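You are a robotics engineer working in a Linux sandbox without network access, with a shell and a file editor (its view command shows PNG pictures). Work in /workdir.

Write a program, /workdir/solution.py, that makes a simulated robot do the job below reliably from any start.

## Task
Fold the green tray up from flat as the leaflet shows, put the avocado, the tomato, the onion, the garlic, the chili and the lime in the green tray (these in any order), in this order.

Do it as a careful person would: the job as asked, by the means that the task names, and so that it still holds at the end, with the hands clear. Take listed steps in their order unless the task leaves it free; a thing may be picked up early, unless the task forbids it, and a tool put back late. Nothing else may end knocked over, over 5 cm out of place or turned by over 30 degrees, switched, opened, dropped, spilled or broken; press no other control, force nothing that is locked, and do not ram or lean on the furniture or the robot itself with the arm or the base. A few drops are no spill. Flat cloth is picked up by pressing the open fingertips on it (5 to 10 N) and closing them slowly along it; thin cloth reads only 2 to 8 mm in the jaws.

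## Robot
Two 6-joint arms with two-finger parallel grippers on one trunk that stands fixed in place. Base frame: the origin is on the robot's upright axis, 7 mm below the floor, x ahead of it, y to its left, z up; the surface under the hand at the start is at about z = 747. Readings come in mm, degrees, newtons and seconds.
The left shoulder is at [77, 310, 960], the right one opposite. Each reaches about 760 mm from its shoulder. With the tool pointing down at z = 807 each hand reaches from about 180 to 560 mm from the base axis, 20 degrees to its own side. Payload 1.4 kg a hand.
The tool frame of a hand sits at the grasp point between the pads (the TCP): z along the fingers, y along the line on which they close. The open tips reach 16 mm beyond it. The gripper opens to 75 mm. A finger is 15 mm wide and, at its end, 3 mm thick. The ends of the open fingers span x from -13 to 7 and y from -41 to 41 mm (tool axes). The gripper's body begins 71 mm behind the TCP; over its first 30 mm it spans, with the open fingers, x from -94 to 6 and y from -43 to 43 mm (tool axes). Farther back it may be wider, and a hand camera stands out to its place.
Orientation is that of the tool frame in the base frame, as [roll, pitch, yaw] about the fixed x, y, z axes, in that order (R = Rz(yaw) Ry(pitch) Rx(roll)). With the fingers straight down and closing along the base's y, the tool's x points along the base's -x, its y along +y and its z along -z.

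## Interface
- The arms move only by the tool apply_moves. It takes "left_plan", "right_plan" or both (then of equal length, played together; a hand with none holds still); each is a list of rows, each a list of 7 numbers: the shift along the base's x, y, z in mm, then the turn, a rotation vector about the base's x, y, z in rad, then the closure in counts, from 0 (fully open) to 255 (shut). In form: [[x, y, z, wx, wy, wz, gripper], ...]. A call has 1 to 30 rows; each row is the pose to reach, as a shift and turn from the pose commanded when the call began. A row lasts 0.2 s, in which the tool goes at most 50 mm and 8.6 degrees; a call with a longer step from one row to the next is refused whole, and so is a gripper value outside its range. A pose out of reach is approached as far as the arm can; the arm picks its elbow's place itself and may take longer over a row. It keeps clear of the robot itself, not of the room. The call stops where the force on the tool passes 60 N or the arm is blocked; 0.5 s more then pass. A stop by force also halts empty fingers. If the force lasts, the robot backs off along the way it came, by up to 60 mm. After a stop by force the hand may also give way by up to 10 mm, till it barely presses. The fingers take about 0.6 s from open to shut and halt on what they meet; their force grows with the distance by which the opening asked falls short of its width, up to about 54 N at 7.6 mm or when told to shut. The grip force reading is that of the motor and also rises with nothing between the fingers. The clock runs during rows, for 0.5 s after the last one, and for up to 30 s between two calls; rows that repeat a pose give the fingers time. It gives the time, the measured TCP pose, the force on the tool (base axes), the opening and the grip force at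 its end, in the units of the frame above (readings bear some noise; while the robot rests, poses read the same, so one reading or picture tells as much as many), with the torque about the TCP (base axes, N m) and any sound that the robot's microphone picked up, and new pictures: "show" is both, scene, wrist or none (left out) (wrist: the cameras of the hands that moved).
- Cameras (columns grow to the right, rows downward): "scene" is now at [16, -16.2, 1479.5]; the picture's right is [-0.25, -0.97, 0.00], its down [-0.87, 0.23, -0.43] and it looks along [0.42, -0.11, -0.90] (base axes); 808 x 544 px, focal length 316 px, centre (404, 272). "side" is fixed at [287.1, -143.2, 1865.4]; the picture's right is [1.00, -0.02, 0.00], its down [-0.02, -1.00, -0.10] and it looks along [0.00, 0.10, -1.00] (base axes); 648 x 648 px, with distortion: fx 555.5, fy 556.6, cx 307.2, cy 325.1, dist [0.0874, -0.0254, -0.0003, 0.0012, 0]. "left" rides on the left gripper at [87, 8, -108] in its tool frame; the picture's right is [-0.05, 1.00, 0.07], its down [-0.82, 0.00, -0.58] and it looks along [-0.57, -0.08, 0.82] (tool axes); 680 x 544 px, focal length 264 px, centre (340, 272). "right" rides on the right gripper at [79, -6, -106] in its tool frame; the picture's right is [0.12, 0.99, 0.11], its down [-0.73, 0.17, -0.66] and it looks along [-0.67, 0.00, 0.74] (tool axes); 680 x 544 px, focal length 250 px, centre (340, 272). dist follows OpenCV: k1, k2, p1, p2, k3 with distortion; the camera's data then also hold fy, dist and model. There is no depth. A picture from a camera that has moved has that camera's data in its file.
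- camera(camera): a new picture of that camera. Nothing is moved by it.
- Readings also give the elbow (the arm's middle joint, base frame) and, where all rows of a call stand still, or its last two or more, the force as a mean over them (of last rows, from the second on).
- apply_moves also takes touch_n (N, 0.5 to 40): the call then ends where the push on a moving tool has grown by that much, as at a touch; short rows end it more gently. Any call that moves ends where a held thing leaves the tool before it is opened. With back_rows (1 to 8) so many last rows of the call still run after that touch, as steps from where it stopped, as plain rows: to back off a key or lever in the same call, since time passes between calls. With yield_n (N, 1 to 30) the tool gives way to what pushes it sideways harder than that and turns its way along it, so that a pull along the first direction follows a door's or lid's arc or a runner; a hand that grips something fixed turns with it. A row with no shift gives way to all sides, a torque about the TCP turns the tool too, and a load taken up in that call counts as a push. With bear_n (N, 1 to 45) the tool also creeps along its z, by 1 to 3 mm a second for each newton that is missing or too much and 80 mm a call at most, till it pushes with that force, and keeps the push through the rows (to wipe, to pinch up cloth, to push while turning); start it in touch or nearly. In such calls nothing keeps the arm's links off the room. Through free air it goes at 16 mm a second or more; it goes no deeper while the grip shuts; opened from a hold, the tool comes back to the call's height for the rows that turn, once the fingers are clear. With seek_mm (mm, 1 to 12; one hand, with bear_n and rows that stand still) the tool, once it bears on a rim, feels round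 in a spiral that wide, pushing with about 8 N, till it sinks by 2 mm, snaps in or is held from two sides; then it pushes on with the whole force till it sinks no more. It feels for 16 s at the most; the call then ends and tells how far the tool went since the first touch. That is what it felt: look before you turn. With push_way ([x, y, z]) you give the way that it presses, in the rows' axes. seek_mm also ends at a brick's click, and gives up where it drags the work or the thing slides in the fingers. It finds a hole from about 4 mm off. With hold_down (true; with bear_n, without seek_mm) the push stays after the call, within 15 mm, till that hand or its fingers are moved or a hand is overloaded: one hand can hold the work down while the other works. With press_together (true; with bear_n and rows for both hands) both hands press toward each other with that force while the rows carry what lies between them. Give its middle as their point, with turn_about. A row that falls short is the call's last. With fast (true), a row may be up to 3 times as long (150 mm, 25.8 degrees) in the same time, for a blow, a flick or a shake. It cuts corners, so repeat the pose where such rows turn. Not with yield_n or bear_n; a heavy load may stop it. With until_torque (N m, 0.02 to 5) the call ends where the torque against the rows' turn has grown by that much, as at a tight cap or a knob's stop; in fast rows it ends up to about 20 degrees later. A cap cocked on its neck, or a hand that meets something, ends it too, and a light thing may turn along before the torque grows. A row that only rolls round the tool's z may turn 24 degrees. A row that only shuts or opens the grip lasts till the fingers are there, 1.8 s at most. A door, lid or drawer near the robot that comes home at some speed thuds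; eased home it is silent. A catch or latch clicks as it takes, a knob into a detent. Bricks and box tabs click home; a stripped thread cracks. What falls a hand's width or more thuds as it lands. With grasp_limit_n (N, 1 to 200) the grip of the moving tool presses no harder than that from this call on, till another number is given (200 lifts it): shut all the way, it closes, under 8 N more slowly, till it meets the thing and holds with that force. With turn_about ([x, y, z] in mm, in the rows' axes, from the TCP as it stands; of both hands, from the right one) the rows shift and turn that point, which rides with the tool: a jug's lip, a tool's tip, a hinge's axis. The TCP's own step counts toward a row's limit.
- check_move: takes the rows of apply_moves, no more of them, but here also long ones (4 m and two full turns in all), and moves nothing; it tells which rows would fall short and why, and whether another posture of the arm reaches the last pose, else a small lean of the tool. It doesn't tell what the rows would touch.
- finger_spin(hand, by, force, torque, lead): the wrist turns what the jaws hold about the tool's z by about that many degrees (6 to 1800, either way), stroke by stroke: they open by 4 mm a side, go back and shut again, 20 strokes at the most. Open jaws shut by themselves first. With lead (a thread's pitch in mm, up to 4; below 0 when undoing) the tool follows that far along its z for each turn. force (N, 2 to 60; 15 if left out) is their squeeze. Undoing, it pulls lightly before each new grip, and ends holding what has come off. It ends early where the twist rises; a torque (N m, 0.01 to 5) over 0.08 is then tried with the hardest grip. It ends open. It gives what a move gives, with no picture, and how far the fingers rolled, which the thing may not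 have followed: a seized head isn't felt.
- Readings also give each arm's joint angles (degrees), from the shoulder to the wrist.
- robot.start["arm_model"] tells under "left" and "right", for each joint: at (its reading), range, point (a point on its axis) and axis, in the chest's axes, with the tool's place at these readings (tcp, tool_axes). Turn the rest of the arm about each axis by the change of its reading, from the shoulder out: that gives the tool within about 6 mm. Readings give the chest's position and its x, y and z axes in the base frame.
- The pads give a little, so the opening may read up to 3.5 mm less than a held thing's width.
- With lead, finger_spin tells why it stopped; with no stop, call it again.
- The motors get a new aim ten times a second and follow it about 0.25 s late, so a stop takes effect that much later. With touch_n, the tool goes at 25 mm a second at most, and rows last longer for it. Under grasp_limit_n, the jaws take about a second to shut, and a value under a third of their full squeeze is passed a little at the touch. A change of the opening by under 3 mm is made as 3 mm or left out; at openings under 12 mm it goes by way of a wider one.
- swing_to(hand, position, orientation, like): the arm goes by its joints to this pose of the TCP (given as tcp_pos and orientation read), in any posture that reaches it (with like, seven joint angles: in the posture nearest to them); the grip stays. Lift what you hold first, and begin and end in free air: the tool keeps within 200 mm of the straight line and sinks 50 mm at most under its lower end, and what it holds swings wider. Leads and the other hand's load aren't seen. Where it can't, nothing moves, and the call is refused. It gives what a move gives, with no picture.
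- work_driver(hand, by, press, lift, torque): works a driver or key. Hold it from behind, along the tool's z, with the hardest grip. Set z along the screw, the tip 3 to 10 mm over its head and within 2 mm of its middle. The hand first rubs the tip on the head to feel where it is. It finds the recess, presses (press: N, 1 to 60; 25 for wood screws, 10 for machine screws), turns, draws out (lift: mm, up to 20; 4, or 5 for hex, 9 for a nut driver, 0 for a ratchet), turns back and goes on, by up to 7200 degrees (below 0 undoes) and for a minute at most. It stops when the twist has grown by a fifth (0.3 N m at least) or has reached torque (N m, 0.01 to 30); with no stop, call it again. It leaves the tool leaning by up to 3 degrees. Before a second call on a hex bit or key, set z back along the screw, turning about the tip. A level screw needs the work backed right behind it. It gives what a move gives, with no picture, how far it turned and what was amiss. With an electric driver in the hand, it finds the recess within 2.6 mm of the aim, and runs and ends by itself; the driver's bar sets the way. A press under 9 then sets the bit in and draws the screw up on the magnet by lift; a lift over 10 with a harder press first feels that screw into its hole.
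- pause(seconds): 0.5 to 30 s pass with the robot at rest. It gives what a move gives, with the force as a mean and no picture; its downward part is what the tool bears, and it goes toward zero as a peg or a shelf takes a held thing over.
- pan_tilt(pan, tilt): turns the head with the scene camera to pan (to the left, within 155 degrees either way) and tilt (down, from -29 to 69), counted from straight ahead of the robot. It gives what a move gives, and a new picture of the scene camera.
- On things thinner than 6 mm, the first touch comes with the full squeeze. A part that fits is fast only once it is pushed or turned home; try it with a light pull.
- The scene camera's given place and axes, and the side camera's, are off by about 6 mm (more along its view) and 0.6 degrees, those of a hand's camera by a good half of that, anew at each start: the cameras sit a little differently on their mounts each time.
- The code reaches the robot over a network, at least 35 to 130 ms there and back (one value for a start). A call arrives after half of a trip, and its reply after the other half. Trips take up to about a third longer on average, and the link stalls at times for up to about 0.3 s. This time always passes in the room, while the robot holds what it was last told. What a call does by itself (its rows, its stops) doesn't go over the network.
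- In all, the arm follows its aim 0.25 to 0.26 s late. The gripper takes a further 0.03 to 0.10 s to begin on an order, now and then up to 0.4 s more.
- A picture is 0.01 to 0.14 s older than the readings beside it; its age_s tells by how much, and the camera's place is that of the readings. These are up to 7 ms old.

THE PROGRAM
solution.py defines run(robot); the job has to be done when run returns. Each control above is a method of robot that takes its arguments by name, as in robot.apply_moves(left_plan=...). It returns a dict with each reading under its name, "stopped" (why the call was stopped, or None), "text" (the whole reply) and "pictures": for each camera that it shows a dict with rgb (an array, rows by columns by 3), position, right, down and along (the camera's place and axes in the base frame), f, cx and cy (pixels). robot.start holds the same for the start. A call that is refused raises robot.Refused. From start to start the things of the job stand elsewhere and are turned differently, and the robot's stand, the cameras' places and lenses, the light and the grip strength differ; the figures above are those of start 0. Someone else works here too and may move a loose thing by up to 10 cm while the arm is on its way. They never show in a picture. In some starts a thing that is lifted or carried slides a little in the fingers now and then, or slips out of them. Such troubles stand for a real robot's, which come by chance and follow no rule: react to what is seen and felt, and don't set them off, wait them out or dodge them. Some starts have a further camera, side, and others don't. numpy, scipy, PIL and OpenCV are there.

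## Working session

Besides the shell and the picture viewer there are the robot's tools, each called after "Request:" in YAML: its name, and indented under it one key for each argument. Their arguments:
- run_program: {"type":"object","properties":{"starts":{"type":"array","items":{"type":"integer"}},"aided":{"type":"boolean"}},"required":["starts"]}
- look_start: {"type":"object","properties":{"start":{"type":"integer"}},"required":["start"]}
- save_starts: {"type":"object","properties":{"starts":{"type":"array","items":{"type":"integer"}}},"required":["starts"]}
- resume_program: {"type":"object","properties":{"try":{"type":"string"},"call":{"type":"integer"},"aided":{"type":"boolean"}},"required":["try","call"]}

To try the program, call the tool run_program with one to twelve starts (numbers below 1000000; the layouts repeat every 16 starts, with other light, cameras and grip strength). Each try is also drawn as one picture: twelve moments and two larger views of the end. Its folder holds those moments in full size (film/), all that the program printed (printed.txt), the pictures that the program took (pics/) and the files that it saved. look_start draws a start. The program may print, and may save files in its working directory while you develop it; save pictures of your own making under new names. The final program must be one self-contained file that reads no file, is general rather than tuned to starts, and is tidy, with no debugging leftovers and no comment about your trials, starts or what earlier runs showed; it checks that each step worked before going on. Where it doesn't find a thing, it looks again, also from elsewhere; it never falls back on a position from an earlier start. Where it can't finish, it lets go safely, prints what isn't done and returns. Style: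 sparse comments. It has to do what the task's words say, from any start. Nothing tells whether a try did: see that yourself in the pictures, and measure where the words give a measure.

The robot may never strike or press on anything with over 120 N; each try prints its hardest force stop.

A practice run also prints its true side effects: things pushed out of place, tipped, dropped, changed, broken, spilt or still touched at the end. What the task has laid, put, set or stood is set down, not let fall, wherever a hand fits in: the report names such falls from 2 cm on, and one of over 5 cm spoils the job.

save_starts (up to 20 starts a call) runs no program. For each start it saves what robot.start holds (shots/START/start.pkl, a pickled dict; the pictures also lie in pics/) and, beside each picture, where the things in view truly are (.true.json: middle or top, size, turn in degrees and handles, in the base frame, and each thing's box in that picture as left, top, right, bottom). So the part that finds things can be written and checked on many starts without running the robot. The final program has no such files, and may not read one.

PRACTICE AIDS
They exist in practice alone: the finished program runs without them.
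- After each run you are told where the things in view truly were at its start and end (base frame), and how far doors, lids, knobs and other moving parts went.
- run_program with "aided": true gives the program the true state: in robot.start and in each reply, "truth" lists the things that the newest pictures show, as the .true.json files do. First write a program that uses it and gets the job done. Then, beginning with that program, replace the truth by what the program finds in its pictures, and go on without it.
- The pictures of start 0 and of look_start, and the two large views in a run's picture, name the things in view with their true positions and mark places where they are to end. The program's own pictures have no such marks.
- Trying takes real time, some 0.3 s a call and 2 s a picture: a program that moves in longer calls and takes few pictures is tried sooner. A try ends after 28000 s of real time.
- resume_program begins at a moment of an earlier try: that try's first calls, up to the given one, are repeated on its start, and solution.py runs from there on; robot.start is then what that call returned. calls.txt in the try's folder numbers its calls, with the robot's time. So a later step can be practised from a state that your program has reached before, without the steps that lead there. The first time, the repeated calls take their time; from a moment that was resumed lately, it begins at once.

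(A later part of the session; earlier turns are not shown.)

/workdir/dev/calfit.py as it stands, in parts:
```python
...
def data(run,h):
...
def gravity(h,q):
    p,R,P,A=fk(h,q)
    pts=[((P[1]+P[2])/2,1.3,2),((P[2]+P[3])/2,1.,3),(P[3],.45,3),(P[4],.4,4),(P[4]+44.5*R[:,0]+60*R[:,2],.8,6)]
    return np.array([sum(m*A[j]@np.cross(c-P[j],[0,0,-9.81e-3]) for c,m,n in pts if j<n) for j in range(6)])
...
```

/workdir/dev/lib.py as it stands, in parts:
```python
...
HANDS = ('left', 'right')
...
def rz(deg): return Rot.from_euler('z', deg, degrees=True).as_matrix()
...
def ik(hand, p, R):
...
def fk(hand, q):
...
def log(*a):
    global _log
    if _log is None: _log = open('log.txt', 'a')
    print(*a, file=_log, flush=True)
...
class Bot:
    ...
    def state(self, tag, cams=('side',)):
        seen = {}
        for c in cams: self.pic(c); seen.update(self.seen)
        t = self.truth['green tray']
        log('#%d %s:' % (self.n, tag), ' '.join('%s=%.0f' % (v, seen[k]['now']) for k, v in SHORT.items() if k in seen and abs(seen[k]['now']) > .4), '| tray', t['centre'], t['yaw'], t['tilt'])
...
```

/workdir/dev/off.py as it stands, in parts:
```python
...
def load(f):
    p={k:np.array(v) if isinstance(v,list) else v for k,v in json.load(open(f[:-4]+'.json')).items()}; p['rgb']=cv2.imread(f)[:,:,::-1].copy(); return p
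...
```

```bash
cd /workdir/dev; cat > calfit2.py <<'E'
import os; os.environ['OMP_NUM_THREADS']='1'; os.environ['OPENBLAS_NUM_THREADS']='1'
from calfit import *
np.set_printoptions(precision=2)
def skew(v): return np.array([[0,-v[2],v[1]],[v[2],0,-v[0]],[-v[1],v[0],0]])
K=np.pi/180
for run in sys.argv[1:]:
    D={h:data(run,h) for h in HANDS}
    for h in HANDS:
        prev=None
        for d in D[h]:
            d['g']=gravity(h,d['q']); d['f']=fk(h,d['q']); d['dir']=np.sign(d['q']-prev) if prev is not None else np.zeros(6); prev=d['q']
    for mode in ('','g','gs','gl','gd','gb','gsd','gsdlb'):
        x=np.zeros(4+2*42); sig=np.r_[.5,.5,.5,.4,np.tile(np.r_[[3]*6,[3]*3,[.4]*3,[2]*6,[1]*6,[1]*6,[.5]*6,[3]*3,[1]*3],2)]
        for it in range(4):
            E=[];J=[]
            for i,h in enumerate(HANDS):
                o=4+42*i; a=x[o:o+42]
                for d in D[h]:
                    B=[('g' in mode)*d['g'],('s' in mode)*np.tanh(d['g']/.03),('l' in mode)*(d['q']-[30,20,100,60,90,0])/57,('d' in mode)*d['dir']]
                    dq=a[:6]+sum(a[12+6*k:18+6*k]*B[k] for k in range(4))
                    p0,R0=d['f'][:2]; p,R,P,A=fk(h,d['q']+dq); p=d['p']+p-p0; R=R@R0.T@d['R']
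                    Bm=Rot.from_rotvec(a[39:42]*K).as_matrix(); p=P[0]+Bm@(p-P[0])+a[36:39]; R=Bm@R
                    c=p+R@(d['m']+a[6:9]); C=R@Rot.from_rotvec(K*a[9:12]).as_matrix()@d['M']
                    Z=rz(x[3]); co=d['tc']+x[:3]+Z@(d['c']-d['tc']); Co=Z@d['C']
                    tip=d['M'].T@(np.array([0,0,60.])-d['m']); t=c+C@tip
                    E.append([*(co+Co@tip-t),*Rot.from_matrix(Co@C.T).as_rotvec()/K*3])
                    j=np.zeros((6,len(x))); Jq=np.vstack([np.cross(A,t-P).T*K,A.T*3])
                    j[:,o:o+6]=Jq
                    for k in range(4): j[:,o+12+6*k:o+18+6*k]=Jq*B[k]
                    j[:3,o+6:o+9]=R; j[:3,o+9:o+12]=-skew(t-c)@R*K; j[3:,o+9:o+12]=R*3
                    if 'b' in mode: j[:3,o+36:o+39]=np.eye(3); j[:3,o+39:o+42]=-skew(t-P[0])*K; j[3:,o+39:o+42]=3*np.eye(3)
                    j[:3,:3]=-np.eye(3); j[:3,3]=-np.cross([0,0,1],t-d['tc'])*K; j[5,3]=-3; J.append(j)
            E=np.array(E); J=np.vstack(J); W=np.repeat(1/(1+(E**2).sum(1)/25) if it else np.ones(len(E)),6)/.5
            x+=np.linalg.solve(J.T@(J*W[:,None])+np.diag(sig**-2),J.T@(W*E.ravel())-x/sig**2)
        print(run,'%-6s'%mode,'rms',np.sqrt((E**2).mean(0))/[1,1,1,3,3,3],'med',np.median(abs(E),0)/[1,1,1,3,3,3])
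        if mode in('g','gsdlb'):
            for i in (0,1): print('    ',*[x[4+42*i+6*k:10+42*i+6*k] for k in range(3 if mode=='g' else 7)])
E
time python3 calfit2.py 042_start0 042_start3 042_start10 | sed 's/  */ /g'
```

```text
042_start0 rms [1.35 1.7 1.44 0.27 0.38 0.19] med [1.1 0.99 0.99 0.2 0.22 0.13]
042_start0 g rms [1.24 1.42 1.21 0.23 0.3 0.19] med [1.09 0.88 0.89 0.15 0.21 0.13]
 [-2.78 1.33 -2.68 3.84 -2.48 0.99] [ 2.65 -3.01 -1.64 -0.12 0.25 0.1 ] [ 0. -0.03 0.24 1.14 0.96 -0.58]
 [ 1.38 -3.12 2.3 -3.67 0.13 -3.9 ] [ 5.17 0.39 -1.7 -0.13 0.17 -0.09] [ 0. 0.16 -0.02 0.81 1.16 0.65]
042_start0 gs rms [1.21 1.39 1.2 0.24 0.3 0.19] med [1.02 0.93 0.91 0.16 0.21 0.14]
042_start0 gl rms [1.24 1.13 1.19 0.22 0.28 0.26] med [1.09 0.8 0.71 0.16 0.2 0.14]
042_start0 gd rms [1.29 1.28 1.22 0.23 0.29 0.19] med [1.01 0.86 0.86 0.16 0.22 0.14]
042_start0 gb rms [1.01 1.07 0.84 0.18 0.24 0.17] med [0.74 0.66 0.62 0.11 0.14 0.07]
042_start0 gsd rms [1.28 1.25 1.21 0.23 0.29 0.19] med [0.95 0.85 0.84 0.18 0.23 0.14]
042_start0 gsdlb rms [1.05 0.94 0.78 0.16 0.23 0.17] med [0.64 0.58 0.58 0.1 0.15 0.1 ]
 [-1.85 0.37 -0.4 4.02 -3.23 1.16] [ 2.6 -1.96 -1.73 -0.09 0.01 0. ] [ 0. -0.01 0. 1.38 0.91 -0.45] [ 0. 0.04 -0.04 0.03 -0.08 0.08] [-0.21 0.23 0.16 0.71 -0.45 -0. ] [-0.02 -0.01 -0. -0.04 0. -0.04] [ 7.5 -1.79 -2.17 0.57 -0.71 0.21]
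 [ 0.78 0.53 0.55 -3.2 -0.48 -3.89] [ 5.03 -0.39 -0.97 -0.13 -0.06 -0.08] [ 0. -0.09 0.06 0.74 -0.24 -0.13] [ 0. 0.06 0.06 -0.04 0.11 0.05] [-0.06 0.56 -0.39 -0.24 -0.66 -0.06] [-0.02 0.06 0.06 -0.03 -0.03 -0.03] [-5.51 -2.92 -0.25 -0.09 -1.04 0.09]
042_start3 rms [1.59 1.93 1.2 0.32 0.39 0.22] med [1.25 1.03 0.9 0.23 0.26 0.12]
042_start3 g rms [1.62 1.85 1.11 0.32 0.39 0.2 ] med [1.29 1.03 0.94 0.24 0.26 0.14]
 [ 2.82 -1.97 0.73 -3.93 3.01 -3.11] [-0.73 0.45 1.87 0.05 0.07 0.05] [0. 0.08 0.08 0.38 1.01 1.03]
 [-0.65 0.99 -1.67 2.13 2.33 1.11] [ 2.23 5.03 3.11 0.13 0.12 -0.19] [ 0. -0.05 0.26 0.13 -0.39 0.33]
042_start3 gs rms [1.65 1.8 1.09 0.32 0.39 0.2 ] med [1.2 1.06 0.89 0.2 0.28 0.13]
042_start3 gl rms [1.39 1.35 1.14 0.32 0.37 0.32] med [1.04 0.8 0.87 0.24 0.28 0.21]
042_start3 gd rms [1.59 1.66 1.09 0.3 0.39 0.2 ] med [1.12 1.06 0.9 0.2 0.28 0.12]
042_start3 gb rms [1.22 0.84 0.92 0.14 0.3 0.16] med [0.71 0.46 0.63 0.08 0.19 0.1 ]
042_start3 gsd rms [1.62 1.63 1.07 0.29 0.38 0.2 ] med [1.03 1.03 0.87 0.19 0.27 0.13]
042_start3 gsdlb rms [1.15 0.81 0.86 0.14 0.3 0.14] med [0.76 0.48 0.59 0.05 0.21 0.09]
 [ 1.49 -1.94 0.09 -3.11 2.84 -3.64] [-0.72 0.98 1.13 0.25 0.18 0.02] [ 0. 0.2 -0.04 0.41 1.08 0.69] [ 0. -0.22 0.01 0.01 -0.06 0.02] [ 0.2 -0.61 0.23 0.09 0.19 -0.1 ] [-0.05 -0.1 -0.07 -0.07 -0.04 -0.03] [-8.27 -1.28 -4.47 -0.07 -0.64 -0.17]
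 [-0.38 -0.09 -0.27 2.27 2.07 0.84] [ 3.15 3.74 3.34 -0.2 0.26 -0.22] [0. 0.08 0.16 0.14 0.87 0.03] [ 0. -0.01 -0.03 -0.05 -0.02 0.03] [ 0.1 -0.4 -0.04 -0.55 0.04 0.06] [-0.04 0.01 0.03 0.01 -0.07 -0.09] [ 5.72 6.62 -3.84 0.09 -1.41 -0.04]
042_start10 rms [1.54 1.66 1.51 0.29 0.39 0.21] med [1.04 1.17 1.1 0.25 0.28 0.11]
042_start10 g rms [1.2 1.57 1.19 0.28 0.32 0.2 ] med [0.84 1.02 0.76 0.21 0.25 0.12]
 [ 1.06 -4.82 3.23 -4.62 0.4 1.95] [ 2.43 2.83 3.62 0.46 0.01 -0.15] [0. 0.22 0.04 0.73 1.54 0.48]
 [-1.32 0.72 -1.38 2.46 0.18 0.4 ] [-1.56 -2.5 -0.17 0.14 -0.22 0.11] [ 0. -0.01 0.14 0.69 0.35 0.78]
042_start10 gs rms [1.21 1.54 1.19 0.28 0.32 0.2 ] med [0.77 0.99 0.78 0.22 0.22 0.12]
042_start10 gl rms [1.12 1.17 1.25 0.27 0.31 0.25] med [0.83 0.66 0.92 0.19 0.23 0.13]
042_start10 gd rms [1.18 1.51 1.13 0.27 0.32 0.2 ] med [0.81 1.06 0.77 0.2 0.24 0.12]
042_start10 gb rms [0.88 0.94 0.8 0.12 0.26 0.15] med [0.59 0.51 0.63 0.06 0.15 0.09]
042_start10 gsd rms [1.19 1.49 1.12 0.27 0.32 0.2 ] med [0.82 1.03 0.75 0.18 0.25 0.11]
042_start10 gsdlb rms [0.87 0.8 0.77 0.14 0.26 0.14] med [0.6 0.49 0.61 0.07 0.17 0.08]
 [ 0.23 -1.43 1.65 -3.94 -0.42 1.61] [ 2.28 2.5 2.26 0.38 -0.03 -0.18] [ 0. 0.1 -0.13 0.85 1.08 1.4 ] [ 0. -0.16 0.18 -0. -0.09 -0.05] [ 0.21 -0.15 -0.18 0.19 -0.05 -0.02] [-0.04 -0.07 -0.07 -0.09 -0.04 -0.04] [-10.02 3.11 -1.91 0.38 -0.81 -0.03]
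 [-0.75 0.01 -0.3 2.62 -0.56 0.6 ] [-1.37 -3.3 -2.1 0.03 -0.17 0.11] [0. 0.08 0.07 0.49 0.29 0.02] [ 0. 0. -0.03 0.02 0.15 0. ] [-0.2 -0.56 -0.11 -0.15 -0.12 0.01] [ 0.03 0.05 0.09 0.04 0.02 -0.01] [ 5.02 3. -5.68 -0.22 -1.32 -0.08]
real	0m4.126s
user	0m3.519s
sys	0m0.094s
```

```bash
cd /workdir/dev; cat > /tmp/t.py <<'E'
import sys; sys.path.insert(0,'/workdir/dev')
from calfit import *
np.set_printoptions(precision=2)
for run in ('042_start0','042_start3','042_start10'):
    S=[]
    with open(f'/workdir/runs/{run}/state.pk','rb') as f:
        try:
            while True: S.append(pickle.load(f))
        except EOFError: pass
    for h in HANDS:
        E=[];G=[];Dq=[];FK=[];X=[];prev=None;F=[]
        for f in sorted(glob.glob(f'/workdir/runs/{run}/cal_{h}_*.pkl')):
            pic,r,seen=pickle.load(open(f,'rb'))
            key=(round(r['time_s']),[round(v) for k in HANDS for v in r[k+'_tcp_pos']])
            cmd=[s[1][0][h] for s in S if s[0][1]==key[1]][0]
            p,R=np.array(r[h+'_tcp_pos']),Rot.from_euler('xyz',r[h+'_orientation'],degrees=True).as_matrix()
            q=ik(h,p,R); qc=ik(h,*cmd); FK.append(fk(h,np.delete(r[h+'_joint angles'],2))[0]-p)
            if prev is not None: E.append(q-qc); G.append(gravity(h,q)); Dq.append(np.sign(qc-prev)); X.append(p-cmd[0]); F.append(r[h+'_wrist_force'])
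            prev=qc
        E,G,Dq=map(np.array,(E,G,Dq)); co=[];rs=[]
        for j in range(6):
            A=np.c_[np.ones(len(E)),G[:,j],Dq[:,j]]; c=np.linalg.lstsq(A,E[:,j],rcond=None)[0]; co.append(c); rs.append((E[:,j]-A@c).std())
        print(run,h,'fk',np.mean(FK,0),np.std(FK,0),'read-cmd',np.mean(X,0),np.std(X,0),'F',np.std(F,0)); print('    off',*np.array(co).T,'res',np.array(rs))
    print(r['chest position'],r['chest axes'])
E
python3 /tmp/t.py | sed 's/  */ /g'; cat stiff.py
```

```text
042_start0 left fk [-0.15 0.22 -0.04] [0.32 0.26 0.33] read-cmd [-0.46 0.13 -0.04] [0.6 0.56 0.91] F [2.39 1.69 0.68]
 off [ 0.04 -0.9 1.53 -0.06 0.03 0.06] [ 0. 0.08 -0.28 0.03 -0.2 0.69] [ 0.02 -0.2 -0.11 -0.16 -0.12 -0.09] res [0.1 0.21 0.28 0.23 0.14 0.15]
042_start0 right fk [-0.28 -0.18 -0.07] [0.26 0.29 0.26] read-cmd [ 0.46 0.12 -0.19] [0.65 0.73 0.66] F [2.21 1.54 0.47]
 off [-0.02 0.29 1.46 -0.02 -0.02 -0.08] [ 0. -0.03 -0.32 0.29 0.01 0.39] [-0.02 -0.04 -0.12 -0.07 -0.08 -0.14] res [0.11 0.2 0.27 0.23 0.17 0.14]
[-0.1, -0.2, 959.9] [[1.0, 0.0, 0.0], [0.0, 1.0, 0.0], [0.0, 0.0, 1.0]]
042_start3 left fk [-0.27 0.21 -0.07] [0.33 0.32 0.22] read-cmd [0.06 0.25 0.26] [0.62 0.71 0.82] F [2.52 2.13 0.68]
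 off [-0.01 0.47 -1.39 -0.02 0.02 0.08] [ 0. -0.06 0.3 -0.03 0.04 -0.28] [-0.02 -0.1 -0.1 -0.09 -0.12 -0.27] res [0.11 0.17 0.3 0.24 0.14 0.12]
042_start3 right fk [-0.22 -0.25 -0.03] [0.33 0.32 0.25] read-cmd [ 0.14 -0.14 -0.29] [0.73 0.49 0.83] F [2.06 1.63 0.59]
 off [ 0.03 0.08 -0.88 -0.13 0.1 0.05] [ 0. -0.01 0.2 -0.14 0.08 -0.09] [-0.05 -0.09 -0.06 -0.1 -0.17 -0.14] res [0.1 0.15 0.23 0.19 0.13 0.19]
[-0.0, 0.1, 959.9] [[1.0, 0.0, 0.0], [0.0, 1.0, 0.0], [0.0, 0.0, 1.0]]
042_start10 left fk [-0.28 0.26 -0.1 ] [0.35 0.37 0.24] read-cmd [ 0.18 0.38 -0.15] [1.03 1.1 0.73] F [2.22 1.59 0.66]
 off [-0.06 0.33 1.4 0.13 -0. -0.01] [ 0. -0.03 -0.3 0.36 0.11 1.03] [-0. -0.08 -0.14 -0.08 -0.14 -0.12] res [0.14 0.29 0.41 0.24 0.14 0.15]
042_start10 right fk [-0.18 -0.23 -0.06] [0.39 0.29 0.25] read-cmd [ 0.02 -0.12 0.4 ] [0.91 0.96 1.19] F [2.28 1.95 0.67]
 off [ 0.03 -0.1 -0.61 0.03 0.04 0.09] [ 0. -0. 0.13 -0.32 0.15 -0.39] [-0.06 -0.14 -0.14 -0.17 -0.15 -0.16] res [0.13 0.19 0.29 0.29 0.15 0.15]
[0.2, 0.0, 960.0] [[1.0, 0.0, 0.0], [0.0, 1.0, 0.0], [0.0, 0.0, 1.0]]
from lib import *
import glob
np.set_printoptions(precision=2)
D=[]
for fn in glob.glob('../runs/*/stiff.pk'):
    f=open(fn,'rb')
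    while 1:
        try: h,cmd,me,F,M,q=pickle.load(f)
        except EOFError: break
        qc,qm=ik(h,*cmd),ik(h,*me)
        if qc is None or qm is None: continue
        D.append((np.radians(qc-qm),-jac(h,qm).T@np.r_[F,M]))
D=np.array(D); print(len(D))
for j in range(6):
    x,y=D[:,0,j],D[:,1,j]; k=x@y/(x@x); print(j,'K %.1f'%k,'res %.2f'%np.std(y-k*x),'max dq %.1f'%np.degrees(abs(x).max()))
```

```bash
cd /workdir; python3 - <<'E'
import cv2,numpy as np,glob
fs=['runs/040_start0/pics/206_left.png','runs/040_start0/pics/207_right.png']+sorted(glob.glob('runs/041_start0/pics/*right.png'))[1:3]+sorted(glob.glob('runs/039_start0/pics/*right.png'))[-3::2]
out=[]
for f in fs:
    im=cv2.GaussianBlur(cv2.imread(f).astype(np.float32),(0,0),.7); c=np.log((im[...,1]+4)/(im[...,2]+4)); d=np.log((im[...,1]+4)/(im[...,0]+4))
    cm=lambda c: cv2.applyColorMap(np.clip((c+.3)/1.2*255,0,255).astype(np.uint8),cv2.COLORMAP_TURBO)
    out.append(np.vstack([cv2.resize(x,(255,204),interpolation=cv2.INTER_AREA) for x in (cv2.imread(f),cm(c),cm(d))]))
cv2.imwrite('view/a.png',np.hstack(out))
im=cv2.blur(cv2.imread(fs[0]),(9,9))[...,::-1]; print(im[100,340],im[200,40],im[330,220],im[250,620])
im=cv2.blur(cv2.imread(fs[1]),(5,5))[...,::-1]; print(im[120,420],im[80,350],im[60,520],im[150,600],im[100,150])
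E
```

```text
[ 71 101  62] [36 53 27] [25 42 21] [38 58 34]
[54 93 58] [35 53 28] [27 42 26] [63 96 65] [190 174 104]
```

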